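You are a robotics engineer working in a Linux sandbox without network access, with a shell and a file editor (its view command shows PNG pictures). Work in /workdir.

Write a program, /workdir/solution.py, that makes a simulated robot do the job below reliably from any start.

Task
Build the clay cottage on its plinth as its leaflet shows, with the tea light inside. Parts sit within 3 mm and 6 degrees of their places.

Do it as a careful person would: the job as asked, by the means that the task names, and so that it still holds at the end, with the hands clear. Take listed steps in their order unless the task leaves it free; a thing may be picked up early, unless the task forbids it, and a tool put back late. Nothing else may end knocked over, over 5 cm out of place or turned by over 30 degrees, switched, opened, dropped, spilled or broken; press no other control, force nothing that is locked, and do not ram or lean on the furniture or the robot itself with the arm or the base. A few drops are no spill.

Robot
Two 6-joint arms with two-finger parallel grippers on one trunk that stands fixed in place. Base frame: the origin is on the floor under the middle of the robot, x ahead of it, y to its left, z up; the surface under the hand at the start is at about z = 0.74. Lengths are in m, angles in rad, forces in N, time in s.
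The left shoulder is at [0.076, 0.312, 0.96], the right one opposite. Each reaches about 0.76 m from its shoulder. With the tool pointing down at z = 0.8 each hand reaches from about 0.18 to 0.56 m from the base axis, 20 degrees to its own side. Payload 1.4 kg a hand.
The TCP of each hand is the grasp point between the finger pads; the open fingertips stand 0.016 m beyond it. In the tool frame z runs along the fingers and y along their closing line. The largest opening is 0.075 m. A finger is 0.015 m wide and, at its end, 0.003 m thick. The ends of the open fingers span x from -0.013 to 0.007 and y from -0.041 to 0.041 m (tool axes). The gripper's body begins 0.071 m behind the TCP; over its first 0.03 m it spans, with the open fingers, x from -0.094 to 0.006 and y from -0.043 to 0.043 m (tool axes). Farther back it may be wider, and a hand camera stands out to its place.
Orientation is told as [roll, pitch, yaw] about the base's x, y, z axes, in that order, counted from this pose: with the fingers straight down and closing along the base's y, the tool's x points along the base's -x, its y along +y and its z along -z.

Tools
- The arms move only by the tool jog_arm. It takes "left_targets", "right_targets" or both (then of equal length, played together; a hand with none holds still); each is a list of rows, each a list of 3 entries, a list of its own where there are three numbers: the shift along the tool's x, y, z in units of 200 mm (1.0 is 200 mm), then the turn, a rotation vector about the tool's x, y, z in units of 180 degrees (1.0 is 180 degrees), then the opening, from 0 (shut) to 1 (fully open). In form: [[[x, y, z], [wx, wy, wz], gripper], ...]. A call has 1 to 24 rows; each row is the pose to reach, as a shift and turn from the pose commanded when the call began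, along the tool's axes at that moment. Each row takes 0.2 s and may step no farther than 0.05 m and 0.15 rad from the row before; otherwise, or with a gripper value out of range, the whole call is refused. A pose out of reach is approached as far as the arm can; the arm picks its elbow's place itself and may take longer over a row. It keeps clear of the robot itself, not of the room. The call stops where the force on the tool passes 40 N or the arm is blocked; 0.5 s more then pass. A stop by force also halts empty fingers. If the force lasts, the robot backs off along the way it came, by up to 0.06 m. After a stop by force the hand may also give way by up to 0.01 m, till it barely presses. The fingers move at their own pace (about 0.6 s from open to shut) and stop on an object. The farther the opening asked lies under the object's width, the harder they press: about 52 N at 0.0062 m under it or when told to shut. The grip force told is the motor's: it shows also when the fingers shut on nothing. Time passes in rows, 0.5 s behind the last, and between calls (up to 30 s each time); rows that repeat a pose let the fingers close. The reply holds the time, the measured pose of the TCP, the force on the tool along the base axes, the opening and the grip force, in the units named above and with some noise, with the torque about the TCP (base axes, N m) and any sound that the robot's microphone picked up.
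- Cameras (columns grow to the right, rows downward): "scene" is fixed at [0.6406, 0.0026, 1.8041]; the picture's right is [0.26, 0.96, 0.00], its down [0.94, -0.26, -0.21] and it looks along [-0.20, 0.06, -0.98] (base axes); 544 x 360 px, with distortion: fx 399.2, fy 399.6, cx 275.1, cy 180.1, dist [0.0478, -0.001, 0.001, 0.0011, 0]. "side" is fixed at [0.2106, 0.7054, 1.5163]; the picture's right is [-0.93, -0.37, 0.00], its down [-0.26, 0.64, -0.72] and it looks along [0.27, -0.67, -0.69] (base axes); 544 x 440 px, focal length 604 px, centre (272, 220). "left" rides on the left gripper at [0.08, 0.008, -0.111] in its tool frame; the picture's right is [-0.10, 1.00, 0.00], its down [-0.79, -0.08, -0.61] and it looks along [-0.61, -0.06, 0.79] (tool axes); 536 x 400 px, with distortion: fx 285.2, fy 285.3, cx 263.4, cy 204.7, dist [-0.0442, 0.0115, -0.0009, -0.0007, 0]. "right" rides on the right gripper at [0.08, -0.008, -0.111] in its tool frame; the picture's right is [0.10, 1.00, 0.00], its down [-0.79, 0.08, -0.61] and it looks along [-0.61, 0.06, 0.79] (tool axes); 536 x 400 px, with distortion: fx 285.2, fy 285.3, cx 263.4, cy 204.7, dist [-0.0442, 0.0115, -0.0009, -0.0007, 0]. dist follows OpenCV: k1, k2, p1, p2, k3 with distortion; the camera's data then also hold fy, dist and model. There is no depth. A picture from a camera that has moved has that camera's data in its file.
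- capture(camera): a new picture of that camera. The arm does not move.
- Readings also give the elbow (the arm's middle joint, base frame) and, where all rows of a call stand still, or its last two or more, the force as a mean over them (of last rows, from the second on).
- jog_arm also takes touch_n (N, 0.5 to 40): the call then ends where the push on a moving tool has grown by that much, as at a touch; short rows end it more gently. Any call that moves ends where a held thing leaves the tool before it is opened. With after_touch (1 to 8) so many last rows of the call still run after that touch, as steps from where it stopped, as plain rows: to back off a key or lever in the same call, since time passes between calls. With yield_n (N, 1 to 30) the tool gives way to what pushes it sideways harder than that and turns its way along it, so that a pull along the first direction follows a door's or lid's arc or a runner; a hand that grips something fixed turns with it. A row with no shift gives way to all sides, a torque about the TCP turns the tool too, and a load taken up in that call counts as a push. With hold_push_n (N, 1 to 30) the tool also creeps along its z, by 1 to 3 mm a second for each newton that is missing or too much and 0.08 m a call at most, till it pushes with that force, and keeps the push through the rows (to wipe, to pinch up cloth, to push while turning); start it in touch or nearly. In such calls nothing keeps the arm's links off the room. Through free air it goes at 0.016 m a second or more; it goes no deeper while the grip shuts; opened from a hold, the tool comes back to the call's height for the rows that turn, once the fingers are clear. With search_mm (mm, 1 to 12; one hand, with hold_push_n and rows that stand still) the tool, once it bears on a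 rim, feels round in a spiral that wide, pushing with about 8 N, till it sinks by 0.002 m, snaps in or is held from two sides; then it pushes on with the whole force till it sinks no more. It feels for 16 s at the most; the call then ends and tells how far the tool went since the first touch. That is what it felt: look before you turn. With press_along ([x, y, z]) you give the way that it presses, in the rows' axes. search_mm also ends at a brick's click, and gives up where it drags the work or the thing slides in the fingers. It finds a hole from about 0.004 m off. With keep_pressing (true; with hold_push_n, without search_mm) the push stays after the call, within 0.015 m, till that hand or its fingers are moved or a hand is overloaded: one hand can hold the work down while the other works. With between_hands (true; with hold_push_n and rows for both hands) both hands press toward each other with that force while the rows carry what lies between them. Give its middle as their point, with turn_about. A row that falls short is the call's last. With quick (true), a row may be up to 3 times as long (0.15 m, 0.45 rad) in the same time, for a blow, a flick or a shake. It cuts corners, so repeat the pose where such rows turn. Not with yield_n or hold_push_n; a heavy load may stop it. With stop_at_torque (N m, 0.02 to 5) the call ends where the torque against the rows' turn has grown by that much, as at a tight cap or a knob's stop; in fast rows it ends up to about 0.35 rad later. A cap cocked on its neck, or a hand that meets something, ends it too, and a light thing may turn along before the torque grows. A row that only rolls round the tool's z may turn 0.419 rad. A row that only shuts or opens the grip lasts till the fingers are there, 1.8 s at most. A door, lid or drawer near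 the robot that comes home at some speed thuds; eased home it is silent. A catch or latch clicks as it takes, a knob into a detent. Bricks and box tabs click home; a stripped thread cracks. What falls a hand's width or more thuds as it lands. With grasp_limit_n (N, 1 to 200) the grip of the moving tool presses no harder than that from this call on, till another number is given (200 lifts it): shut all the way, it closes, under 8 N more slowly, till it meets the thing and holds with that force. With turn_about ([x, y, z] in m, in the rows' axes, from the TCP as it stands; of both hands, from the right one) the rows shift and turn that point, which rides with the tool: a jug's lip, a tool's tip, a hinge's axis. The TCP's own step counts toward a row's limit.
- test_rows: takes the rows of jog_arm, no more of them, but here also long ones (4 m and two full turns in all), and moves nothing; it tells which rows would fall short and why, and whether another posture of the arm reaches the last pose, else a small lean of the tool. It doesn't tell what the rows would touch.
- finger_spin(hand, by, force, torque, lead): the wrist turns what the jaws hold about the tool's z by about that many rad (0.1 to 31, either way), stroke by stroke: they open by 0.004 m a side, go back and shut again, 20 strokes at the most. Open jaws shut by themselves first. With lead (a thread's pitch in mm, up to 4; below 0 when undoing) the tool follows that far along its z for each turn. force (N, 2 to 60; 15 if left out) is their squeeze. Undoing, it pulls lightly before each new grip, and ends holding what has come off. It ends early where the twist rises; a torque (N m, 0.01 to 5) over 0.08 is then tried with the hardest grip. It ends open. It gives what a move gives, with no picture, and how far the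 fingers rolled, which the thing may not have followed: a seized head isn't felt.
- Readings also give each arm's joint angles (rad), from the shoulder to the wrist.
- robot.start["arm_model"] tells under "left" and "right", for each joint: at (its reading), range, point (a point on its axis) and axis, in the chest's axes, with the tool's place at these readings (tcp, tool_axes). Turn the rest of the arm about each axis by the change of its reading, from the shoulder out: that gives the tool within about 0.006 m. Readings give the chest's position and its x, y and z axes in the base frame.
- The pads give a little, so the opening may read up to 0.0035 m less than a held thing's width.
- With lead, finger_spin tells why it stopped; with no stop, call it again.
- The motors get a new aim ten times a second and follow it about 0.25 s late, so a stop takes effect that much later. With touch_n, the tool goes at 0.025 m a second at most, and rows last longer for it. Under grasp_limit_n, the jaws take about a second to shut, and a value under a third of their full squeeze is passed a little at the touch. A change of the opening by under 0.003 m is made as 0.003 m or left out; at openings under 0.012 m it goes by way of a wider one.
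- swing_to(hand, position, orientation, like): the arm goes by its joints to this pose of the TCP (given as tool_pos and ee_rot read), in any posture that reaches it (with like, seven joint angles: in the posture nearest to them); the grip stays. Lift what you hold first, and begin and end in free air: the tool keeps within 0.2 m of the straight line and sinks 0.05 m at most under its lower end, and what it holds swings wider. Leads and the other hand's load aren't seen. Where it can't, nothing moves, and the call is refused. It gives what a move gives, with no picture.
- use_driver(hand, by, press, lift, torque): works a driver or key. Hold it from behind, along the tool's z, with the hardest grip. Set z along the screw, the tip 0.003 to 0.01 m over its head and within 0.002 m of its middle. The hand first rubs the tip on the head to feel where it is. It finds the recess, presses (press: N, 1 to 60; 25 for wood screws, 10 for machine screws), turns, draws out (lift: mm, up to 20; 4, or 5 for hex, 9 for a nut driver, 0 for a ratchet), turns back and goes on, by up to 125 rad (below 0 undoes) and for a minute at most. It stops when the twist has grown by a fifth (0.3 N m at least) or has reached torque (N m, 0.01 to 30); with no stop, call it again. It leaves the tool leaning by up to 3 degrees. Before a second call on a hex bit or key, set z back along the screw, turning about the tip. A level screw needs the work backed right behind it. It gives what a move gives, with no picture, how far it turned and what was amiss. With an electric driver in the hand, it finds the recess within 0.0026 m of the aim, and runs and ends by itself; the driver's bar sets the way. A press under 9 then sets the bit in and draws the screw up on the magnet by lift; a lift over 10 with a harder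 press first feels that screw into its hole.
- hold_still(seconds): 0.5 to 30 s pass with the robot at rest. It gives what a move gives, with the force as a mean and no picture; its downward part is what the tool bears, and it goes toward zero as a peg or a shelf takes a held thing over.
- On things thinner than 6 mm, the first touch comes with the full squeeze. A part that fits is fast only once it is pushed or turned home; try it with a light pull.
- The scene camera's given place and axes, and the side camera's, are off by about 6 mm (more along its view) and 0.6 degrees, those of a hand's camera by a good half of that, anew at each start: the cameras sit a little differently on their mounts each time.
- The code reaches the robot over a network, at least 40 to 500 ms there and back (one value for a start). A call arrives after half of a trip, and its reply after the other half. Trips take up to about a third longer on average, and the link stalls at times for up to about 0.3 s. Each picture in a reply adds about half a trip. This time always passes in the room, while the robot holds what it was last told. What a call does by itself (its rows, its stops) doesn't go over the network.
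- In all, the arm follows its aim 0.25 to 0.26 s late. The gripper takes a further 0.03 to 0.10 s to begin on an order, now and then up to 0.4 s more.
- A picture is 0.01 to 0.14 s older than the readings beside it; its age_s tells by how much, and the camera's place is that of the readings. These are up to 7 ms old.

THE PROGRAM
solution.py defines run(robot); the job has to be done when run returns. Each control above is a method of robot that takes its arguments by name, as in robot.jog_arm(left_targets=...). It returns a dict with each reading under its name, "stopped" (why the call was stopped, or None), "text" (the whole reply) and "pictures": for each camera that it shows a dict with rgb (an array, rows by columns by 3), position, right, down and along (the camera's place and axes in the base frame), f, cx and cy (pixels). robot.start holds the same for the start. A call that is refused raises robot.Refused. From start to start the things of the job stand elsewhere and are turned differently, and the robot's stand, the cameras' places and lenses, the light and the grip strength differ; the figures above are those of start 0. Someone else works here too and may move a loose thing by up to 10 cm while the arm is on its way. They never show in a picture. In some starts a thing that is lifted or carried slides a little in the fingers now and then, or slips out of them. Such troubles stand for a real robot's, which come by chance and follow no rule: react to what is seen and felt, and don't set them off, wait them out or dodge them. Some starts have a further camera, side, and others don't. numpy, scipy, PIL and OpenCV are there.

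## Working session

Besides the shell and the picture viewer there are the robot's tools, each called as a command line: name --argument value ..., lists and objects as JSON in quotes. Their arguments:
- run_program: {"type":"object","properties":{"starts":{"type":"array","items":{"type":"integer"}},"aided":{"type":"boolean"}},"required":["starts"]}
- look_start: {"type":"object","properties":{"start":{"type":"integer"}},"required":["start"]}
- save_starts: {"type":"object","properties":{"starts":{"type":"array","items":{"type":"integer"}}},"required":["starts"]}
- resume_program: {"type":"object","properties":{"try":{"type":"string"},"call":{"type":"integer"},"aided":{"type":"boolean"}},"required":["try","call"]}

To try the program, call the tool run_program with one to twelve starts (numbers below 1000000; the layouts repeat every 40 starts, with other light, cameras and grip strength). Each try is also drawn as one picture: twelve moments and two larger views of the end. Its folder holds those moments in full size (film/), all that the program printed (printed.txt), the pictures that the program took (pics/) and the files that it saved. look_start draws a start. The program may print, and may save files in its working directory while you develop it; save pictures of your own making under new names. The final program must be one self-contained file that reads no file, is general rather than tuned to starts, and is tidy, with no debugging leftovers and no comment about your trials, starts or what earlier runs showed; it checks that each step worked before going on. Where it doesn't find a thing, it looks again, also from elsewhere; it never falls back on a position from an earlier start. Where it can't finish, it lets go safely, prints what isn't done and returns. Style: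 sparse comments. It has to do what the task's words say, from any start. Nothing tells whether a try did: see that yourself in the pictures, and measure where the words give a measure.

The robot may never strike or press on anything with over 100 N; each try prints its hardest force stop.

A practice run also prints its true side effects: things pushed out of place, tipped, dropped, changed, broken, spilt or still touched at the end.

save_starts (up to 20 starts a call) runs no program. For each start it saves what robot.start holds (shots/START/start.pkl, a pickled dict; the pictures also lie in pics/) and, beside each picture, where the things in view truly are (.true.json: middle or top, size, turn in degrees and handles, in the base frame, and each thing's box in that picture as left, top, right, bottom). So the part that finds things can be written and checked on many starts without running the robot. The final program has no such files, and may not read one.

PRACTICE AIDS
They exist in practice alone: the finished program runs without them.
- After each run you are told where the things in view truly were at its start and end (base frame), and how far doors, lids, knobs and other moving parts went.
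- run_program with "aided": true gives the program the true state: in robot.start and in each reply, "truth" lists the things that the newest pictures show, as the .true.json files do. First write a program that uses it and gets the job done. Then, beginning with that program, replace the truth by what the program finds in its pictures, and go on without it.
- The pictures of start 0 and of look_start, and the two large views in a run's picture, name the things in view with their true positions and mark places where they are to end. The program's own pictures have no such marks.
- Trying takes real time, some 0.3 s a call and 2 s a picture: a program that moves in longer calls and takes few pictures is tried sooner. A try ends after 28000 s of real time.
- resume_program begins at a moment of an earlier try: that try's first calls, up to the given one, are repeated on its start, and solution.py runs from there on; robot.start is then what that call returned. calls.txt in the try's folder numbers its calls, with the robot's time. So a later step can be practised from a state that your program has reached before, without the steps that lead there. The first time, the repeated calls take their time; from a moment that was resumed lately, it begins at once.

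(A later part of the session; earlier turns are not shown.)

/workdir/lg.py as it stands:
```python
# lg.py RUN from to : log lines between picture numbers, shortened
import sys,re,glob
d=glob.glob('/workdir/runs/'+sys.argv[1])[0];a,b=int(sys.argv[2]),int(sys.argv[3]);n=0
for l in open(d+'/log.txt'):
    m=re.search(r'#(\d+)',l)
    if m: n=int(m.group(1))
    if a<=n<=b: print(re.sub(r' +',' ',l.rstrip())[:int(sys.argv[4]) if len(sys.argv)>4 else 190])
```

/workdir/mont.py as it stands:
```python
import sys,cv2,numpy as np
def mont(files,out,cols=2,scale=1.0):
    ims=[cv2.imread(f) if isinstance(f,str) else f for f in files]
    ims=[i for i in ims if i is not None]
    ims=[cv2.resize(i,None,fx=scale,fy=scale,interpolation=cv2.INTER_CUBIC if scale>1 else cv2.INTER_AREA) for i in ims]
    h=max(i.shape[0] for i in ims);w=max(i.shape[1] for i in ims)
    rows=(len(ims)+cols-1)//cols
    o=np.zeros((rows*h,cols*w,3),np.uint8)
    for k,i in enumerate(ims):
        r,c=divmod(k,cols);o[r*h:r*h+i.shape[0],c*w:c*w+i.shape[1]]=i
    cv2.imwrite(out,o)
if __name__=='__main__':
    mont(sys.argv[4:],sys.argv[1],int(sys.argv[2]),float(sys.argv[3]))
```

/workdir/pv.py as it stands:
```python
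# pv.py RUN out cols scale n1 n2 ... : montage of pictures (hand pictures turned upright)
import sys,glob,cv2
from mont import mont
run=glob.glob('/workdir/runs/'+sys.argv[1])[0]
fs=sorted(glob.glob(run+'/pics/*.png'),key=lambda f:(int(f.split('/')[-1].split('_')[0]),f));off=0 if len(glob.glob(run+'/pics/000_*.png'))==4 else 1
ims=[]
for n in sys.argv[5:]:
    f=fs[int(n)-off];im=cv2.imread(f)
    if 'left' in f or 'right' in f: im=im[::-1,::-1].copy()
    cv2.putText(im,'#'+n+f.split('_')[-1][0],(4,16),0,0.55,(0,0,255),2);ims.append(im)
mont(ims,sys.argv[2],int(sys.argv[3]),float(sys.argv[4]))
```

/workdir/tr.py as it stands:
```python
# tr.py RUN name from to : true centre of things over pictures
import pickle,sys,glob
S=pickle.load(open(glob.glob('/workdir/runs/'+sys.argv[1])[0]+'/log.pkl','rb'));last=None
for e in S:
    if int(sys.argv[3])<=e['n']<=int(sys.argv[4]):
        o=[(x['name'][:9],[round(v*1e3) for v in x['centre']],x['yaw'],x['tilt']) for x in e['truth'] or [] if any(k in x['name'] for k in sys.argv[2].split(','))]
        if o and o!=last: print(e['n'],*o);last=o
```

```bash
cd /workdir && python lg.py 023_start21 170 180 260; python tr.py 023_start21 "roof half" 170 180; grep -B12 slipped runs/015_start11/log.txt | cut -c1-220 | tail -9; grep -B3 -A3 "was stopped" runs/023_start20/log.txt | cut -c1-330
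```

```text
 865 #170 L at[-0.2 -0.0 -0.3 -0.1 -0.1 -0.0] PL:458/0.87/1.00 fen:254/0.87/1.00
 865 final tea light [0.3 -0.5 0.6 -0.2 0.4 0.0]
 865 final doorway gable [0.2 -0.2 -0.2 0.2 -0.0 -0.2]
 865 final window gable [-0.2 0.0 -0.2 -0.2 0.0 -0.0]
 865 final wall 1 [-0.8 0.3 -0.5 0.2 0.1 -0.4]
 865 final wall 2 [-0.6 -0.2 -0.5 -0.0 -0.1 0.0]
 865 final fence [-0.2 -0.0 -0.3 -0.1 -0.1 -0.0]
 865 final door [0.1 -0.3 -0.6 0.2 0.1 -0.5]
 865 final roof 1 [-175.5 42.5 -211.3 -32.9 -23.7 101.4]
 865 final roof 2 [-214.9 184.9 -239.3 -42.8 -15.1 135.2]
 865 final ridge [99.2 -97.1 -79.9 0.0 0.1 -73.9]
 865 final chimney [159.6 85.8 -92.3 -0.3 0.2 6.1]
 865 final poplar [168.8 15.6 -1.8 -0.2 0.2 6.1]
 865 final round tree [248.1 176.7 -1.6 -0.3 0.2 6.1]
 872 #171 L PL:161/0.94/1.00 r2:377/0.67/0.93
 872 GRASP roof 2 right cost 0.7 pitch 30 [ 598. -281. 740.] take [-3. 0. 24.]
 881 #172 R to[-46.3 -1.1 -83.2 -0.2 0.6 -0.4] lag[-1. 0.1 2.1] r2:217/0.88/0.97
 883 #173 R to[-20.6 -2.2 -38.9 0.1 0.1 -0.1] lag[0.3 0.4 4.8] r2:321/0.78/0.96
 885 #174 R to[-10.4 0.8 -19.2 -0.1 -0.1 -0.1] lag[1.9 2. 4.6] r2:292/0.73/0.98
 887 #175 R to[-0.1 0.3 -1.4 -0.2 -0.2 -0.1] lag[1.9 0.7 6.1] r2:272/0.68/0.97
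 889 SHUT r2 [0.4 1. 0.2] [0.5 0.5 0.2]
 889 gripped 19.1 of 20.0
 892 TEXT stopped in row 5 (right hand): the held thing left the tool; the commanded pose is now the measured one ["right joints allow a turn about the tool's z of: [0.873, -0.524]", 'stopped in row 5 (right hand): the held thing left the tool; the commanded p
 892 TROUBLE in advance the roof slipped out of the fingers
 907 LOCATE plinth True
 916 #176 L PL:399/0.89/0.99
 916 found plinth [409. 13. 754.] 157
 916 LOCATE doorway gable True
 916 #177 L at[0.1 -0.0 -0.3 0.3 -0.0 -0.2] PL:403/0.90/1.00 gD:331/0.92/0.99
 916 found doorway gable [417. 32. 745.] 157
 916 LOCATE window gable True
 931 #178 R at[-0.1 0.0 -0.3 -0.3 0.0 -0.0] PL:430/0.96/1.00 gW:316/0.90/0.99
 931 found window gable [392. -28. 746.] 157
 931 LOCATE roof 2 False
 938 #179 S PL:524/0.98/0.98
 946 #180 R r2:369/0.80/0.97
170 ('roof half', [614, -140, 752], -98.0, 0) ('roof half', [600, -289, 752], -63.0, 0)
176 ('roof half', [614, -140, 752], -98.0, 0) ('roof half', [599, -292, 752], -66.0, 0)
1233   #354 R   PL:193/0.91/1.00 r2:313/0.82/0.90
1233 GRASP roof 2 left cost 0.6 pitch -7 [265. 203. 741.] take [ 1.  0. 25.]
1241   #355 L to[10.6 0.1 -93.8 -0.1 0.2 -0.3] lag[-0.  -0.7  0.5] PL:153/0.89/1.00 r2:326/0.95/0.96
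1243   #356 L to[5.9 -0.2 -47.0 0.3 -0.0 -0.2] lag[ 0.3 -0.5  1.7] PL:119/0.82/1.00 r2:308/0.99/0.96
1244   #357 L to[3.3 -0.4 -23.3 0.3 0.1 -0.2] lag[ 0.7 -0.1  1.1] PL:108/0.81/1.00 r2:302/0.99/0.95
1246   #358 L to[0.1 -0.9 -0.1 0.1 -0.1 0.1] lag[ 0.8 -0.5 -0.2] PL:91/0.77/1.00 r2:291/0.99/0.94
1247   gripped 19.2 of 20.0
1250 TEXT stopped in row 6 (left hand): the held thing left the tool; the commanded pose is now the measured one ["left joints allow a turn about the tool's z of: [3.665, -0.698]", 'stopped in row 6 (left hand): the held
1250 TROUBLE in advance the roof slipped out of the fingers
 669   #125 L at[-3.5 -2.5 12.9 -7.9 8.3 -0.2]  PL:290/0.93/1.00
 674 TEXT None ['left hand out of reach, approached as far as the arm can: row 11 (row 11: the arm would meet the other arm; short by 0.005 m and 0.017 rad)', "left joints allow a turn about the tool's z of: [0.349, 0.0]"]
 674   FEEL door (1, 1) (-3.7 -2.7 10.8 t8.3 l7.9) seen (-1.8 0.5 4.9 t8.5 l7.8) pl 0.1
 674 TROUBLE in insert the left arm was stopped
 685 LOCATE plinth True
 694   #126 R   PL:450/0.88/1.00
 694   found plinth [372. -43. 754.] -64
```

```bash
cd /workdir && grep -h "GRASP\|PLACE\|FEEL" <(python lg.py 023_start16 165 270 175) | cut -c1-150 | head -14; python cmp.py 023_start16 "roof 2" 188 198 | cut -c1-130;  python pv.py 023_start16 /tmp/a.png 3 0.9 192 193 194 195 196 197
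```

```text
 899 GRASP roof 2 right cost 2.2 pitch 38 [581. -18. 740.] take [ 0. 7. 17.]
 923 PLACE roof 2 in hand [0.2 2.2 -1.2 -0.4 -0.0 -0.0] pitch 38
 951 FEEL r2 (1, 1) (-0.3 -1.5 8.7 t-0.1 l0.1) (-1.3 -5.0 2.8 t0.2 l1.1) seen (-1.9 -5.9 3.3 t0.1 l1.0) pl 0.0
 972 GRASP roof 2 left cost 0.7 pitch 0 [329. 206. 742.] take [ 2. 0. 26.]
 993 PLACE roof 2 in hand [-0.6 0.1 0.1 0.4 1.0 -0.4] pitch 35
1013 FEEL r2 (1, 1) (-4.0 0.4 4.6 t-0.3 l-0.0) (-2.3 -0.8 0.6 t0.4 l0.1) seen (-3.3 -2.5 1.0 t0.0 l0.4) pl 0.0
1023 FEEL r2 (1, 1) (-5.9 -1.8 6.1 t0.2 l0.2) (-2.9 -1.3 0.7 t0.5 l0.1) seen (-3.0 -2.7 0.9 t0.4 l0.2) pl 0.0
1032 FEEL r2 (1, 1) (-5.8 -0.8 5.6 t0.3 l-0.0) (-2.7 -1.3 0.7 t0.4 l0.2) seen (-3.2 -2.3 0.1 t0.4 l0.3) pl 0.0
1042 FEEL r2 (1, 1) (-5.0 -1.5 5.1 t-0.1 l0.1) (-1.4 -0.6 0.2 t0.1 l0.1) seen (-2.1 -1.8 0.3 t-0.2 l0.3) pl 0.0
1051 FEEL r2 (1, 1) (-5.3 0.8 4.9 t-0.1 l-0.2) (-3.3 -2.4 0.3 t0.4 l0.3) seen (-3.6 -3.3 0.4 t0.2 l0.3) pl 0.0
1060 FEEL r2 (1, 1) (-5.6 -0.2 4.4 t0.3 l0.1) (-1.1 -0.9 0.1 t0.2 l0.0) seen (-0.5 -2.2 0.0 t0.1 l0.2) pl 0.0
1092 PLACE roof 2 in hand [-0.1 -0.0 0.0 0.0 0.3 -0.0] pitch 35
1109 FEEL r2 (1, 1) (-5.9 -0.7 4.6 t-0.2 l-0.1) (-3.0 -2.0 0.5 t0.3 l0.3) seen (-3.5 -2.5 -0.4 t2.1 l0.3) pl 0.0
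1119 FEEL r2 (1, 1) (-5.9 -0.7 4.3 t-0.8 l0.1) (-3.7 -1.0 -0.0 t0.1 l0.2) seen (-3.7 -2.0 0.0 t1.4 l0.4) pl 0.0
188 l believed [-106.2 -117.2    5.3] tilt 1 true [-106.4 -116.9    5. ] 0 err [ 0.2 -0.2  0.3] plinth err [-1.7 14.4 -0.5] 2.1 0.
189 l believed [-105.4 -117.7  146.1] tilt 2 true [-105.2 -117.7  146. ] 0 err [-0.2  0.   0.1] plinth err [-1.8 14.4 -0.5] 2.0 0.
190 r believed [-39.7   9.6 152.7] tilt 35 true [-38.6  11.6 151. ] 32 err [-1.1 -2.   1.7] plinth err [-1.8 14.5 -0.4] 2.0 0.5
191 l believed [-40.3  10.9 152.2] tilt 35 true [-38.6  11.6 151. ] 32 err [-1.7 -0.7  1.2] plinth err [-1.8 14.5 -0.4] 2.0 0.5
192 r believed [-40.6  11.8  88.7] tilt 35 true [-38.6  11.6  88. ] 33 err [-2.   0.2  0.7] plinth err [-1.8 14.5 -0.4] 2.0 0.5
193 l believed [-40.2  11.8  88.7] tilt 34 true [-38.6  11.6  88. ] 33 err [-1.6  0.2  0.7] plinth err [-1.8 14.5 -0.4] 2.0 0.5
194 r believed [-30.4  11.2  82.6] tilt 35 true [-28.4  11.9  81. ] 33 err [-2.  -0.7  1.6] plinth err [-1.8 14.5 -0.5] 2.0 0.5
195 l believed [-29.6  11.6  82.4] tilt 35 true [-28.4  11.9  81. ] 33 err [-1.2 -0.3  1.4] plinth err [-1.8 14.5 -0.4] 2.0 0.5
196 r believed [-28.8  14.2  79.3] tilt 35 true [-26.9  14.3  78. ] 34 err [-1.9 -0.1  1.3] plinth err [-1.8 14.5 -0.4] 2.0 0.5
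197 l believed [-28.2  14.4  79. ] tilt 35 true [-26.9  14.3  78. ] 34 err [-1.3  0.1  1. ] plinth err [-1.8 14.5 -0.4] 2.0 0.5
198 r believed [-29.4  13.6  84.6] tilt 35 true [-27.9  14.1  84. ] 34 err [-1.6 -0.5  0.6] plinth err [-1.8 14.5 -0.5] 2.0 0.5
```

View /tmp/a.png

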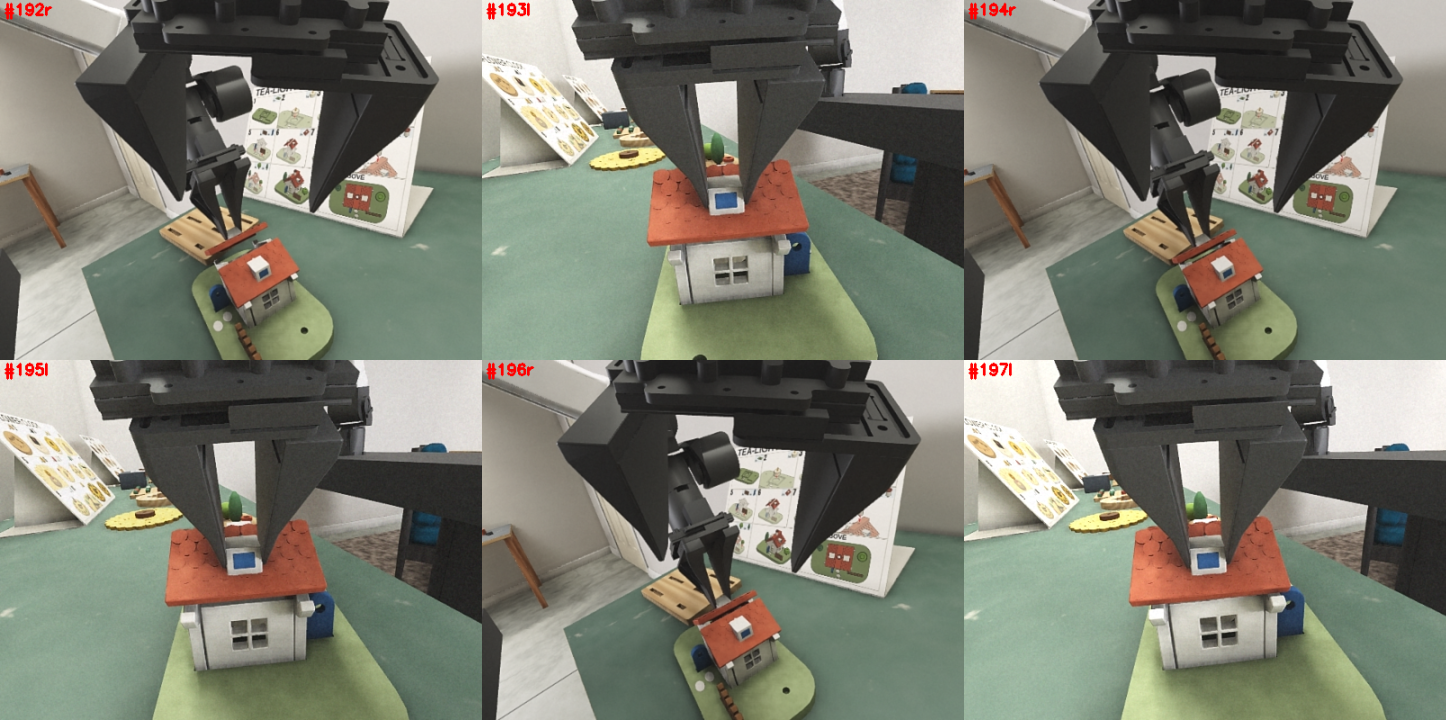

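```bash
cd /workdir && ls && wc -l src/*.py && cat src/a_base.py src/b_geo.py
```

```text
bundle.py
calib0.py
cmp.py
dev0.py
dev1.py
dev2.py
dev_live.py
ed.py
errs.py
exp
exp_arms.py
exp_ctl.py
exp_ins.py
faces.py
fitgrip.py
fitkin.py
fitpart.py
fitpl.py
fitsb.py
ins.py
kitpar.py
lay.py
lg.py
mk.sh
mont.py
old
oracle.py
pics
plfit.pkl
pv.py
replay.py
runs
rv.py
sbfit.pkl
shots
solution.py
src
src_old1
src_old2
src_old3
src_old4
src_old5
start0
step.py
summ.py
t.py
t2.py
tr.py
v
   171 src/a_base.py
   259 src/b_geo.py
   133 src/c_kit.py
   161 src/d_world.py
   399 src/e_view.py
   153 src/f_scene.py
   251 src/g_hand.py
   175 src/h_plan.py
   574 src/i_job.py
  2276 total
"""Builds the tea-light cottage on its plinth, in the order of the leaflet.

Solid models of the kit are matched to the edges in each picture. One Kalman filter holds the
places of all things together with the errors of the arms and cameras. Grasps and paths are
planned on those models, and every part is checked by eye once it has been let go.
"""
import collections
import contextlib
import copy
import functools
import itertools
import operator

import cv2
import numpy as np
from scipy.linalg import block_diag
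from scipy.ndimage import gaussian_filter1d
from scipy.spatial import ConvexHull
from scipy.spatial.transform import Rotation

MM = 1e-3
DEG = np.pi / 180
TABLE = 0.74
FULL_OPENING = 0.075
FAR = 0.04
cheapness = operator.itemgetter(0)


# ---------------------------------------------------------------- poses

def turn(vector):
    return cv2.Rodrigues(np.array(vector, float))[0]


def rx(angle):
    return turn((angle, 0, 0))


def ry(angle):
    return turn((0, angle, 0))


def rz(angle):
    return turn((0, 0, angle))


def pose(p=(0, 0, 0), R=None):
    T = np.eye(4)
    T[:3, 3] = p
    if R is not None:
        T[:3, :3] = R
    return T


def spot(x, y, z, yaw=0):
    """A pose from millimetres and degrees."""
    return pose(np.array([x, y, z]) * MM, rz(yaw * DEG))


def inv(T):
    return pose(-T[:3, :3].T @ T[:3, 3], T[:3, :3].T)


def app(T, points):
    return np.asarray(points, float) @ T[:3, :3].T + T[:3, 3]


def exp(twist):
    return pose(twist[:3], turn(twist[3:]))


def log(T):
    return np.r_[T[:3, 3], Rotation.from_matrix(T[:3, :3]).as_rotvec()]


def difference(A, B):
    """The shift and the turn that lead from B to A, along the outer axes."""
    return log(pose(A[:3, 3] - B[:3, 3], A[:3, :3] @ B[:3, :3].T))


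def moved(T, by):
    return pose(T[:3, 3] + by[:3], turn(by[3:]) @ T[:3, :3])


def adjoint(T):
    R = T[:3, :3]
    return np.block([[R, np.cross(T[:3, 3], R.T).T], [np.zeros((3, 3)), R]])


def shifted(T, by):
    T = T.copy()
    T[..., :3, 3] += by
    return T


def raised(T, height):
    return shifted(T, (0, 0, height))


def between(A, B, share):
    return A @ exp(log(inv(A) @ B) * share)


def norm(v):
    return np.linalg.norm(v, axis=-1)


def heading(T):
    return np.arctan2(T[1, 0], T[0, 0])


# ---------------------------------------------------------------- kinematics

SIGN = {'left': 1, 'right': -1}
DOWN = np.diag([-1.0, 1.0, -1.0])
LOWER = np.array([-1.9, -1.536, 0.035, -1.536, 0.035, -2.059])
UPPER = np.array([1.5, 2.059, 3.054, 1.536, 3.107, 2.059])
UPPER_ARM, FOREARM, CRANK = 0.264, np.hypot(0.06, 0.245), np.arctan2(0.06, 0.245)


def shoulder(s):
    return np.array([0.06, 0.3 * s, 0.96])


def joint_axes(s):
    return np.array([[0, 0, -s], [0, 1, 0], [0, 1, 0], [0, 1, 0], [-s, 0, 0], [0, 1, 0]], float)


def links(s, q):
    """The frames of the six joints and, last, of the tool."""
    offsets = [shoulder(s), (0.02, 0, 0), (0, 0, UPPER_ARM), (-0.06, 0, 0.245), (0, 0, 0.074), (0, 0, 0)]
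    frames, T = [], np.eye(4)
    for offset, axis, angle in zip(offsets, joint_axes(s), q):
        T = T @ pose(offset, turn(axis * angle))
        frames.append(T)
    return frames + [T @ pose((0.044, -0.1663 * s, 0), rx(s * np.pi / 2))]


def solve_joints(s, T):
    """Joint angles for one tool pose or a stack of them; the elbow stays a little bent."""
    R = T[..., :3, :3]
    wrist = T[..., :3, 3] - R @ (0.044, 0, 0.1663) - shoulder(s)
    azimuth = np.arctan2(wrist[..., 1], wrist[..., 0])
    c, n = np.cos(azimuth)[..., None], np.sin(azimuth)[..., None]
    out, across, up = c * R[..., 0, :] + n * R[..., 1, :], c * R[..., 1, :] - n * R[..., 0, :], R[..., 2, :]
    q5 = np.arccos(np.clip(-s * across[..., 2], -1, 1))
    q6 = np.arctan2(-s * across[..., 0], across[..., 1])
    pitch = (np.arctan2(out[..., 2], up[..., 2]) + np.pi / 2) % (2 * np.pi) - np.pi / 2
    x = np.hypot(wrist[..., 0], wrist[..., 1]) - 0.02 - 0.074 * np.sin(pitch)
    z = wrist[..., 2] - 0.074 * np.cos(pitch)
    bend = np.arccos(np.clip((x * x + z * z - UPPER_ARM ** 2 - FOREARM ** 2) / (2 * UPPER_ARM * FOREARM), -1, 0.995))
    q2 = np.arctan2(x, z) - np.arctan2(FOREARM * np.sin(bend), UPPER_ARM + FOREARM * np.cos(bend))
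    return np.stack([-s * azimuth, q2, bend + CRANK, pitch - q2 - bend - CRANK, q5, q6], -1)


def gravity_torques(s, frames):
    masses = [(1, 1.3, (0, 0, 0.13)), (2, 1.0, (-0.05, 0, 0.12)), (3, 0.85, (0, 0, 0.06)), (6, 0.75, (-0.04, 0, -0.08))]
    torques = np.zeros(6)
    for j, axis in enumerate(joint_axes(s)):
        lever = sum(m * (app(frames[k], c) - frames[j][:3, 3]) for k, m, c in masses if k >= j)
        torques[j] = 9.81 * (frames[j][:3, :3] @ axis) @ (-lever[1], lever[0], 0)
    return torques


def camera_mount(s):
    return pose((0.0804, 0.008 * s, -0.1108), turn((-0.4965, -0.5474, 1.6018) if s > 0 else (-0.5335, -0.4837, 1.4156)))


def tool_pose(p, yaw=0, pitch=0, roll=0):
    """Fingers down, then leaning forward by pitch and sideways by roll."""
    return pose(p, rz(yaw) @ ry(-pitch) @ rx(roll) @ DOWN)


# ---------------------------------------------------------------- solids and drawing

class Model:
    """Flat-faced solids, given in millimetres, with sample points along their edges."""

    def __init__(self):
        self.verts, self.faces, self.mats, self.sunk, self.solids = [], [], [], [], []

    def _ring(self, poly, z, T):
        poly = np.array(poly, float)
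        if np.sum(poly[:, 0] * np.roll(poly[:, 1], -1) - poly[:, 1] * np.roll(poly[:, 0], -1)) < 0:
            poly = poly[::-1]
        points = np.c_[poly, np.full(len(poly), z)] * MM
        self.verts += list(points if T is None else app(T, points))
        return list(range(len(self.verts) - len(poly), len(self.verts)))

    def _face(self, loops, mat, sunk=False):
        self.faces.append(loops)
        self.mats.append(mat)
        self.sunk.append(sunk)

    def _band(self, low, high, mat, sunk=False):
        for i in range(len(low)):
            self._face([[low[i - 1], low[i], high[i], high[i - 1]]], mat, sunk)

    def _top(self, ring, z, pockets, mat, T):
        loops = [ring]
        for poly, depth, *island in pockets:
            rim, floor = self._ring(poly, z, T), self._ring(poly, z - depth, T)
            self._band(floor[::-1], rim[::-1], mat, True)
            loops.append(rim[::-1])
            if island:
                foot, head = self._ring(island[0], z - depth, T), self._ring(island[0], z, T)
                self._band(foot, head, mat, True)
                self._face([floor, foot[::-1]], mat, True)
                self._top(head, z, island[1], mat, T)
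            else:
                self._face([floor], mat, True)
        self._face(loops, mat)
        return loops

    def loft(self, sections, mat, holes=(), pockets=(), T=None):
        first = len(self.verts)
        rings = [self._ring(poly, z, T) for poly, z in sections]
        self.solids.append(slice(first, len(self.verts)))
        for low, high in zip(rings, rings[1:]):
            self._band(low, high, mat)
        z0, z1 = sections[0][1], sections[-1][1]
        bottom, top = [rings[0][::-1]], self._top(rings[-1], z1, pockets, mat, T)
        for hole in holes:
            low, high = self._ring(hole, z0, T), self._ring(hole, z1, T)
            self._band(low[::-1], high[::-1], mat, True)
            bottom.append(low)
            top.append(high[::-1])
        self._face(bottom, mat)
        return self

    def prism(self, poly, z0, z1, mat, **features):
        return self.loft([(poly, z0), (poly, z1)], mat, **features)

    def plate(self, outline, thickness, mat, holes=()):
        """An outline in the x-z plane, drawn out along y."""
        return self.prism(outline, -thickness / 2, thickness / 2, mat, holes=holes, T=pose(R=rx(np.pi / 2)))

    def lathe(self, profile, mat, sides=20, **features):
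        return self.loft([(circle(0, 0, r, sides), z) for r, z in profile], mat, **features)

    def done(self, spacing=1.5, grain=4):
        V = self.verts = np.array(self.verts)
        self.mats, self.sunk = np.array(self.mats), np.array(self.sunk)
        normals = np.array([np.cross(V[f[0]], np.roll(V[f[0]], -1, 0)).sum(0) for f in self.faces])
        self.normals = normals / norm(normals)[:, None].clip(1e-15)
        self.anchor = np.array([f[0][0] for f in self.faces])
        owner = {(a, b): k for k, f in enumerate(self.faces) for loop in f for a, b in zip(loop, loop[1:] + loop[:1])}
        rows = []
        for (a, b), k in owner.items():
            if a < b and self.normals[k] @ self.normals[owner[b, a]] < 0.9999:
                n = max(1, round(norm(V[b] - V[a]) / (spacing * MM)))
                rows += [(a, b, k, owner[b, a], (i + 0.5) / n) for i in range(n)]
        rows = np.array(rows)
        self.ends, self.sides, self.share = rows[:, :2].astype(int), rows[:, 2:4].astype(int), rows[:, 4:]
        along = V[self.ends[:, 1]] - V[self.ends[:, 0]]
        self.points = V[self.ends[:, 0]] + self.share * along
        self.tangents = along / norm(along)[:, None].clip(1e-12)
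        self.sharp = (self.normals[self.sides[:, 0]] * self.normals[self.sides[:, 1]]).sum(1) < 0.75
        self.spacing = spacing * MM
        self.middle = (V.min(0) + V.max(0)) / 2
        self.radius = norm(V - self.middle).max()
        self.hulls = [bounding_planes(V[solid]) for solid in self.solids]
        self.skin = np.concatenate([skin(V[solid], grain * MM) for solid in self.solids])
        self.fuzz = 0.6 * max(grain - 4, 0) * MM
        self.bounds = V.min(0) - FAR, V.max(0) + FAR
        return self

    def distances(self, points):
        """About how far points lie outside the solids' convex hulls."""
        found = np.full(len(points), FAR)
        near = np.all((points > self.bounds[0]) & (points < self.bounds[1]), 1)
        for planes in self.hulls if near.any() else ():
            found[near] = np.minimum(found[near], (planes[:, :3] @ points[near].T + planes[:, 3:]).max(0))
        return found


class Block:
    """A solid whose place is taken as given."""
    known = True

    def __init__(self, model, T):
        self.model, self.T = model, T


class Crowd:
    """Solids on a floor, to be kept clear of."""

    def __init__(self, bodies, floor=TABLE):
        self.solids = [(body.model, inv(body.T)) for body in bodies if body.known]
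        self.floor = floor

    def distances(self, points):
        return np.min([points[:, 2] - self.floor] + [model.distances(app(T, points)) for model, T in self.solids], 0)

    def room(self, blocks):
        room = FAR
        for block in blocks:
            points, middle = app(block.T, block.model.skin), app(block.T, block.model.middle)
            room = min(room, points[:, 2].min() - self.floor)
            for model, T in self.solids:
                at = app(T, middle)
                if norm(at - at.clip(*model.bounds)) < block.model.radius:
                    room = min(room, model.distances(app(T, points)).min() - block.model.fuzz)
        return room


def bounding_planes(points):
    normals = np.r_[ConvexHull(points).equations[:, :3], np.eye(3), -np.eye(3)]
    kept = normals[:1]
    for normal in normals:
        if (kept @ normal).max() < 0.995:
            kept = np.r_[kept, [normal]]
    return np.c_[kept, -(points @ kept.T).max(0)]


def skin(points, step):
    """Points that cover a convex hull."""
    hull = ConvexHull(points)
    found = [points[hull.vertices]]
    for corners in points[hull.simplices]:
        n = int(norm(corners - np.roll(corners, 1, 0)).max() / step) + 1
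        found.append(np.array([(i, j, n - i - j) for i in range(n + 1) for j in range(n + 1 - i)]) / n @ corners)
    found = np.concatenate(found)
    return found[np.unique(np.round(found / step), axis=0, return_index=True)[1]]


def arc(x, y, r, start, end, steps):
    return [(x + r * np.cos(a * DEG), y + r * np.sin(a * DEG)) for a in np.linspace(start, end, steps + 1)]


def circle(x, y, r, sides=20, squash=1):
    return np.array(arc(0, 0, r, 0, 360, sides)[:-1]) * (1, squash) + (x, y)


def box(x0, x1, y0, y1):
    return [(x0, y0), (x1, y0), (x1, y1), (x0, y1)]


def slot(x, y, length, width):
    return box(x - length / 2, x + length / 2, y - width / 2, y + width / 2)


def rounded(hx, hy, r, steps):
    corners = [(1, 1), (-1, 1), (-1, -1), (1, -1)]
    return [p for k, (a, b) in enumerate(corners) for p in arc(a * (hx - r), b * (hy - r), r, 90 * k, 90 * k + 90, steps)]


def mirrored(half):
    return list(half) + [(-x, y) for x, y in half[::-1] if x > 1e-6]


class Lens:
    """A camera's optics. Pixels are those of the ideal pinhole until they are bent."""

    def __init__(self, picture):
        self.f = np.array([picture['f'], picture.get('fy', picture['f'])], float)
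        self.c = np.array([picture['cx'], picture['cy']], float)
        self.dist = np.array(picture.get('dist', np.zeros(5)), float)
        self.h, self.w = picture['rgb'].shape[:2]

    def pixel(self, X):
        return X[..., :2] / X[..., 2:].clip(1e-3) * self.f + self.c

    def ray(self, uv):
        return np.concatenate([(uv - self.c) / self.f, np.ones_like(uv[..., :1])], -1)

    def bend(self, uv):
        k1, k2, p1, p2, k3 = self.dist
        x, y = np.moveaxis((uv - self.c) / self.f, -1, 0)
        r = np.minimum(x * x + y * y, 2.5)
        xy = np.stack([x * k + 2 * p1 * x * y + p2 * (r + 2 * x * x), y * k + p1 * (r + 2 * y * y) + 2 * p2 * x * y], -1)
        return xy * self.f + self.c

    def inside(self, uv, margin):
        return np.all((uv > margin) & (uv < (self.w - 1 - margin, self.h - 1 - margin)), -1)

    def sample(self, image, uv):
        at = self.bend(uv).astype(np.float32)
        return cv2.remap(image, at[..., 0], at[..., 1], cv2.INTER_LINEAR, borderMode=cv2.BORDER_REPLICATE)

    def pick(self, image, uv):
        at = np.round(uv).astype(int)
        return image[at[..., 1].clip(0, self.h - 1), at[..., 0].clip(0, self.w - 1)]


def clip_near(P, near):
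    out = []
    for a, b in zip(P, np.roll(P, -1, 0)):
        if a[2] >= near:
            out.append(a)
        if (a[2] >= near) != (b[2] >= near):
            out.append(a + (b - a) * (near - a[2]) / (b[2] - a[2]))
    return np.array(out).reshape(-1, 3)


def draw(lens, items, nearest=0.012):
    """Inverse depth, item number and face number per pixel, for (model, pose in the camera) items."""
    near = np.zeros((lens.h, lens.w), np.float32)
    item = np.full((lens.h, lens.w), -1, np.int16)
    face = np.zeros((lens.h, lens.w), np.int16)
    xs = ((np.arange(lens.w) - lens.c[0]) / lens.f[0]).astype(np.float32)
    ys = ((np.arange(lens.h) - lens.c[1]) / lens.f[1]).astype(np.float32)[:, None]
    for k, (model, T) in enumerate(items):
        V = app(T, model.verts)
        uv = lens.pixel(V)
        whole = V[:, 2].min() > nearest
        if V[:, 2].max() < nearest or (whole and ((uv.max(0) < 0).any() or (uv.min(0) > (lens.w, lens.h)).any())):
            continue
        N = model.normals @ T[:3, :3].T
        offset = (N * V[model.anchor]).sum(1)
        for j in np.flatnonzero(offset < -1e-6):
            loops = [uv[loop] if whole else lens.pixel(clip_near(V[loop], nearest)) for loop in model.faces[j]]
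            if len(loops[0]) < 3:
                continue
            lo, hi = loops[0].min(0), loops[0].max(0)
            x0, y0 = max(int(lo[0]), 0), max(int(lo[1]), 0)
            x1, y1 = min(int(hi[0]) + 2, lens.w), min(int(hi[1]) + 2, lens.h)
            if x1 <= x0 or y1 <= y0:
                continue
            mask = np.zeros((y1 - y0, x1 - x0), np.uint8)
            cv2.fillPoly(mask, [np.int32((p - (x0, y0)) * 16) for p in loops if len(p) > 2], 1, shift=4)
            a, b, c = np.float32(N[j] / offset[j])
            here = np.minimum(a * xs[x0:x1] + b * ys[y0:y1] + c, 1 / max(V[model.faces[j][0], 2].min(), nearest))
            window = np.s_[y0:y1, x0:x1]
            hit = (mask > 0) & (here > near[window])
            near[window][hit] = here[hit]
            item[window][hit] = k
            face[window][hit] = j
    return near, item, face
```

```bash
cd /workdir && cat src/c_kit.py src/d_world.py
```

```text
# ---------------------------------------------------------------- the robot and the kit

DARK, LAWN, WHITE, WOOD, TILE, BLUE, BROWN, FIR, LIME, STONE, FLAME, CREAM, CLOTH = range(13)


def gripper():
    rows = [(-68, -92, 4, 25), (-51, -92, 4, 24.5), (-47.4, -64.3, 4.18, 22.25), (-12.1, -28.55, 0.57, 7.5), (14.3, -5.75, -0.11, 2.79)]
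    model = Model()
    for s in 1, -1:
        model.loft([(box(far, 6.05, s * (inner + 37.5), s * (outer + 37.5)), z) for z, far, inner, outer in rows], DARK)
    model.prism(box(-94, 6, -36, 36), -100, -60, DARK).done(2)
    model.skin = model.skin[(model.skin[:, 2] > -0.03) | (np.arange(len(model.skin)) % 3 == 0)]
    return model


@functools.lru_cache(maxsize=None)
def gripper_at(opening):
    """The fingers at an opening, which is given in tenths of a millimetre."""
    model = copy.copy(GRIPPER)
    shift = (FULL_OPENING - opening * MM / 10) / 2
    for name in 'verts', 'points', 'skin':
        points = getattr(GRIPPER, name).copy()
        points[:, 1] -= np.sign(points[:, 1]) * (np.abs(points[:, 1]) > 0.037) * shift
        setattr(model, name, points)
    sides = [np.sign(GRIPPER.verts[solid, 1].sum().round(6)) for solid in GRIPPER.solids]
    model.hulls = [planes + np.outer(planes[:, 1], (0, 0, 0, side * shift)) for planes, side in zip(GRIPPER.hulls, sides)]
    return model


def blocks(*sides, model=None):
    model = model or Model()
    for x0, x1, y0, y1, z0, z1 in sides:
        model.prism(box(x0, x1, y0, y1), z0, z1, DARK)
    return model.done(100, 14)


def plinth():
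    pockets = [(slot(0, 12, 76.8, 74), 8, slot(0, 12, 59.2, 56.4), [(circle(0, 12, 19.6, 32), 5)]),
               (slot(-16.5, -39.5, 7.8, 22.8), 8), (slot(66, -38, 52.8, 7.8), 8),
               (circle(-80, 34, 4.4, 14), 8), (circle(80, 27, 4.4, 14), 8)]
    model = Model().prism(rounded(108, 68, 40, 6), -14, 0, LAWN, pockets=pockets)
    for x, y in (4, -40.3), (9, -56.3):
        model.prism(circle(x, y, 8.25, 20, 0.73), -0.1, 0.15, WHITE)
    return model.done(2.5, 12)


def board(hx, hy, sockets):
    return Model().prism(rounded(hx, hy, 6, 3), -14.5, 0, WOOD, pockets=[(socket, 9) for socket in sockets]).done(3, 12)


def panes(z, size, bar):
    return [slot(a * (size + bar) / 2, z + b * (size + bar) / 2, size, size) for a in (-1, 1) for b in (-1, 1)]


def gable(holes):
    outline = mirrored([(38, 0), (38, 45), (46, 48), (52.4, 56), (47.6, 59.3), (44.3, 55), (0, 86)])
    return Model().plate(outline, 8, WHITE, holes).done()


def fence():
    top = [(x + dx, z) for x in (22, 11, 0, -11, -22) for dx, z in [(4, 24.7), (4, 30), (0, 34), (-4, 30), (-4, 24.7)]]
    return Model().plate([(-26, 0), (26, 0)] + top, 7, BROWN, [slot(x, 16, 3, 9) for x in (-16.5, -5.5, 5.5, 16.5)]).done()


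def roof():
    model = Model().prism(box(-24.2, 24.2, -44, 44), 1, 8.2, TILE).prism(box(-17, 13, -26, 26), 0, 1, TILE)
    return model.plate([(-15.1, 8.2), (11.8, 8.2), (3.8, 22.4)], 20, WHITE).done()


def ridge():
    model = Model().prism(rounded(11, 44, 2.5, 2), 9, 21.2, TILE, pockets=[(circle(0, 0, 3.3, 14), 8)])
    return model.prism(box(-2.9, 2.9, -26.4, 26.4), 0, 9, TILE).done()


def on_peg(radius, length, mat):
    return Model().lathe([(radius - 1, 0), (radius, 1.2), (radius, length)], mat, 12)


GRIPPER = gripper()
WRIST = blocks((-96, 7, -48, 48, -100, -66), (-100, -8, -40, 40, -210, -100), (-8, 76, -14, 14, -128, -110),
               model=Model().plate([(69, -117), (88, -104), (99, -118), (82, -133)], 50, DARK))
LIMBS = {1: blocks((-40, 40, -45, 45, -40, 300)), 2: blocks((-95, 30, -40, 40, -35, 270)), 3: blocks((-35, 35, -42, 42, -35, 100))}
STAND = blocks((-100, 130, -420, 420, 800, 900), (0, 120, 240, 360, 900, 1030), (0, 120, -360, -240, 900, 1030))
TRUNK = blocks((-100, 168, -420, 420, 790, 1070))

MODELS = {
    'plinth': plinth(),
    'slotted board': board(98, 73, [slot(52 * a, y, length, 9.4) for a in (-1, 1) for y, length in [(55, 79), (0, 59)]]
                           + [slot(-52, -55, 55, 8.4), slot(52, -55, 25, 8.4)]),
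    'peg board': board(95, 50, [slot(-66.7, 0, 8.4, 56), circle(-19.5, 0, 3.6, 12), circle(25, 0, 4.5, 12), circle(70, 0, 4.5, 12)]),
    'tea light': Model().lathe([(19, 0), (19, 16.5)], CREAM, 32).lathe([(1.5, 16.5), (4.3, 25.4), (0.6, 35.6)], FLAME, 10).done(),
    'doorway gable': gable([[(-10.3, 10), (10.3, 10)] + arc(0, 38.9, 10.3, 0, 180, 8), circle(0, 64.8, 5.5, 14)]),
    'window gable': gable(panes(40.3, 11.8, 3)),
    'wall': Model().plate(box(-28, 28, 0, 55), 8, WHITE, panes(32.5, 10, 2.5)).done(),
    'fence': fence(),
    'door': Model().plate([(-11, 0), (11, 0)] + arc(0, 34, 11, 0, 180, 10), 7, BLUE, [circle(0, 34, 3.4, 12)]).done(),
    'roof': roof(),
    'ridge': ridge(),
    'chimney': on_peg(3.1, 8.2, STONE).lathe([(8.6, 8.2), (8.6, 27)], STONE).lathe([(9.5, 27), (9.5, 32)], TILE, holes=[circle(0, 0, 5.1)]).done(),
    'poplar': on_peg(4, 16, BROWN).lathe([(7, 16), (12, 23), (12.4, 45), (11.3, 52), (8.7, 62), (2.8, 72)], FIR).done(),
    'round tree': on_peg(4, 13.5, BROWN).lathe([(10, 13.5), (15.8, 20), (16.2, 31.5), (15.3, 36.7), (6.4, 44)], LIME, 24).done(),
}

# Where the boards hold their parts.
STORE = {
    'slotted board': {'doorway gable': spot(-52, 55, -9), 'window gable': spot(52, 55, -9), 'wall 1': spot(-52, 0, -9),
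                      'wall 2': spot(52, 0, -9), 'fence': spot(-52, -55, -9), 'door': spot(52, -55, -9)},
    'peg board': {'ridge': spot(-66.6, 0, -9), 'chimney': spot(-19.5, 0, -8), 'poplar': spot(25, 0, -10.5), 'round tree': spot(70, 0, -10)},
}

# The leaflet's steps, with each part's possible places on the plinth.
SLOPE = spot(0, 0, 78) @ pose(R=ry(35 * DEG)) @ spot(29.8, 0, -1)
ON_RIDGE = spot(0, 0, 13)
PLACES = {
    'tea light': [spot(0, 12, -5)],
    'doorway gable': [spot(0, -20.6, -8)],
    'window gable': [spot(0, 44.6, -8)],
    'wall': [spot(x, 12, -8, 90) for x in (-34, 34)],
    'fence': [spot(66, -38, -8)],
    'door': [spot(-16.5, -39.5, -8, 90)],
    'roof': [spot(0, 12, 0, yaw) @ SLOPE for yaw in (0, 180)],
    'ridge': [spot(0, 12, 71.8)],
    'chimney': [spot(0, 12, 71.8) @ ON_RIDGE],
    'poplar': [spot(-80, 34, -8)],
    'round tree': [spot(80, 27, -8)],
}
STEPS = [('tea light',), ('doorway gable', 'window gable'), ('wall 1', 'wall 2'), ('fence', 'door'),
         ('roof 1', 'roof 2'), ('ridge',), ('chimney',), ('poplar', 'round tree')]
PARTS = [name for step in STEPS for name in step]
PLATES = 'doorway gable', 'window gable', 'wall', 'fence', 'door'
ROUND = 'tea light', 'chimney', 'poplar', 'round tree'


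# ---------------------------------------------------------------- what is known, and how well

def spread(shift, angle):
    """Six standard deviations from millimetres and degrees, each one number or three."""
    return np.r_[np.ones(3) * shift * MM, np.ones(3) * angle * DEG]


class Filter:
    """The joint covariance of all errors. Each owner folds corrections into its own values."""

    def __init__(self):
        self.P = np.zeros((0, 0))
        self.owners = []

    def allot(self, owner, sd):
        first = len(self.P)
        self.P = np.pad(self.P, (0, len(sd)))
        self.P[first:, first:] = np.diag(np.square(sd))
        self.owners.append(owner)
        return slice(first, len(self.P))

    def fade(self, at, keep, sd):
        self.P[at] *= np.reshape(keep, (-1, 1))
        self.P[:, at] *= keep
        self.P[at, at] += np.diag(np.square(sd))

    def update(self, D, information, pull):
        PD = self.P @ D.T
        gain = PD @ np.linalg.inv(np.eye(len(D)) + information @ D @ PD)
        self.P -= gain @ information @ PD.T
        self.P = (self.P + self.P.T) / 2
        step = gain @ pull
        for owner in self.owners:
            owner.correct(step[owner.at])

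    def state(self):
        return self.P.copy(), [dict(vars(owner)) for owner in self.owners]

    def restore(self, state):
        self.P = state[0].copy()
        for owner, values in zip(self.owners, state[1]):
            vars(owner).update(values)


class Frame:
    """A camera or a body, placed relative to what carries it."""

    def __init__(self, filter, name, model=None):
        self.filter, self.name, self.model = filter, name, model
        self.kind = name.rstrip(' 12')
        self.parent = self.local = self.last_seen = None
        self.at = filter.allot(self, np.zeros(6))

    @property
    def known(self):
        return self.local is not None and (self.parent is None or self.parent.known)

    @property
    def T(self):
        return self.local if self.parent is None else self.parent.T @ self.local

    @property
    def root(self):
        return self.parent.root if isinstance(self.parent, Frame) else self

    def jacobian(self):
        J = np.zeros((6, len(self.filter.P))) if self.parent is None else self.parent.jacobian()
        J[:, self.at] += adjoint(self.T)
        return J

    def correct(self, step):
        if self.local is not None:
            self.local = self.local @ exp(step)

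    def put(self, parent, local, sd):
        self.parent, self.local = parent, local
        self.filter.fade(self.at, 0, np.zeros(6))
        self.loosen(sd)

    def lose(self):
        self.last_seen = self.T[:3, 3] if self.known else self.last_seen
        self.parent = self.local = None

    def hand_to(self, parent, sd):
        self.put(parent, self.T if parent is None else inv(parent.T) @ self.T, sd)

    def loosen(self, sd):
        """Adds doubt along the frame's own axes, or along those of the tool that holds it."""
        A = (adjoint(inv(self.local)) if self.model and isinstance(self.parent, Tool) else np.eye(6)) * sd
        if self.kind in ROUND:
            A[5] = 0
        self.filter.P[self.at, self.at] += A @ A.T

    def seen_at(self, T, camera, sd):
        D = adjoint(inv(self.T)) @ (self.jacobian() - camera.jacobian())
        self.filter.update(D, np.diag(sd ** -2), log(inv(self.T) @ T) / sd ** 2)


class Tool:
    """Where a hand truly is: each joint's reading plus a learnt error and a wandering slack."""

    # Per joint: offset, two terms of the angle, sag under load, play under load, play by direction, slack.
    PRIOR = np.array([[30] * 6, [20, 25, 20, 20, 15, 10], [15, 15, 15, 10, 10, 5], [0, 2, 3, 10, 10, 5],
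                      [0, 0, 0, 5, 4, 5], [3, 1, 1, 2, 2, 2], [2, 2, 2.5, 3, 3, 3]]) * 1e-3
    USUAL = np.array([0.2, 0.6, 1.4, 1.1, 1.57, 0])
    USUAL_LOAD = np.array([0, 9.0, 6.0, 0, 0, 0])
    known = True

    def __init__(self, filter, s, reading):
        self.filter, self.s = filter, s
        self.errors = np.zeros_like(self.PRIOR)
        self.at = filter.allot(self, self.PRIOR.ravel())
        self.reading, self.direction = reading, np.zeros(6)
        self.read(reading)

    def terms(self, q, direction):
        load = gravity_torques(self.s, links(self.s, q))
        return np.array([np.ones(6), np.sin(q - self.USUAL), 1 - np.cos(q - self.USUAL), load - self.USUAL_LOAD,
                         np.tanh(load / 0.05), direction, np.ones(6)])

    def read(self, reading):
        travel = reading - self.reading
        keep = np.exp(-np.abs(travel) / 0.15 - norm(travel) / 0.6 - 0.02)
        self.errors = np.r_[self.errors[:-1], self.errors[-1:] * keep]
        self.filter.fade(slice(self.at.stop - 6, self.at.stop), keep, self.PRIOR[-1] * np.sqrt(1 - keep ** 2))
        self.direction = np.clip(self.direction + travel / 0.005, -1, 1)
        self.reading, self.basis = reading, self.terms(reading, self.direction)
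        self.correct(0 * self.PRIOR.ravel())

    def correct(self, step):
        self.errors = self.errors + step.reshape(-1, 6)
        self.q = self.reading + (self.errors * self.basis).sum(0)
        *self.joints, self.T = links(self.s, self.q)

    def jacobian(self):
        axes = np.array([F[:3, :3] @ axis for F, axis in zip(self.joints, joint_axes(self.s))])
        screws = np.c_[np.cross([F[:3, 3] for F in self.joints], axes), axes].T
        J = np.zeros((6, len(self.filter.P)))
        J[:, self.at] = (screws[:, None] * self.basis).reshape(6, -1)
        return J

    def loosen(self, times=3):
        self.filter.fade(slice(self.at.stop - 6, self.at.stop), 1, times * self.PRIOR[-1])

    def solve(self, T):
        """True joint angles for poses, and how far their readings would stay from any limit."""
        q = solve_joints(self.s, T)
        read = q - self.errors[0] - self.errors[1] * np.sin(q - self.USUAL) - self.errors[2] * (1 - np.cos(q - self.USUAL))
        bend = np.minimum(q, read)[..., 2] - CRANK
        return q, np.minimum(np.minimum(read - LOWER, UPPER - read).min(-1), np.minimum(bend - 0.24, np.sin(read[..., 4]) - 0.3))

    def readings_for(self, postures):
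        """What the joints will read as they truly pass through these postures."""
        errors, last, direction, readings = self.errors.copy(), self.q, self.direction, []
        for q in postures:
            errors[-1] *= np.exp(-np.abs(q - last) / 0.15 - norm(q - last) / 0.6)
            direction, last = np.clip(direction + (q - last) / 0.005, -1, 1), q
            readings.append(q - (errors * self.terms(q - self.q + self.reading, direction)).sum(0))
        return np.array(readings)
```

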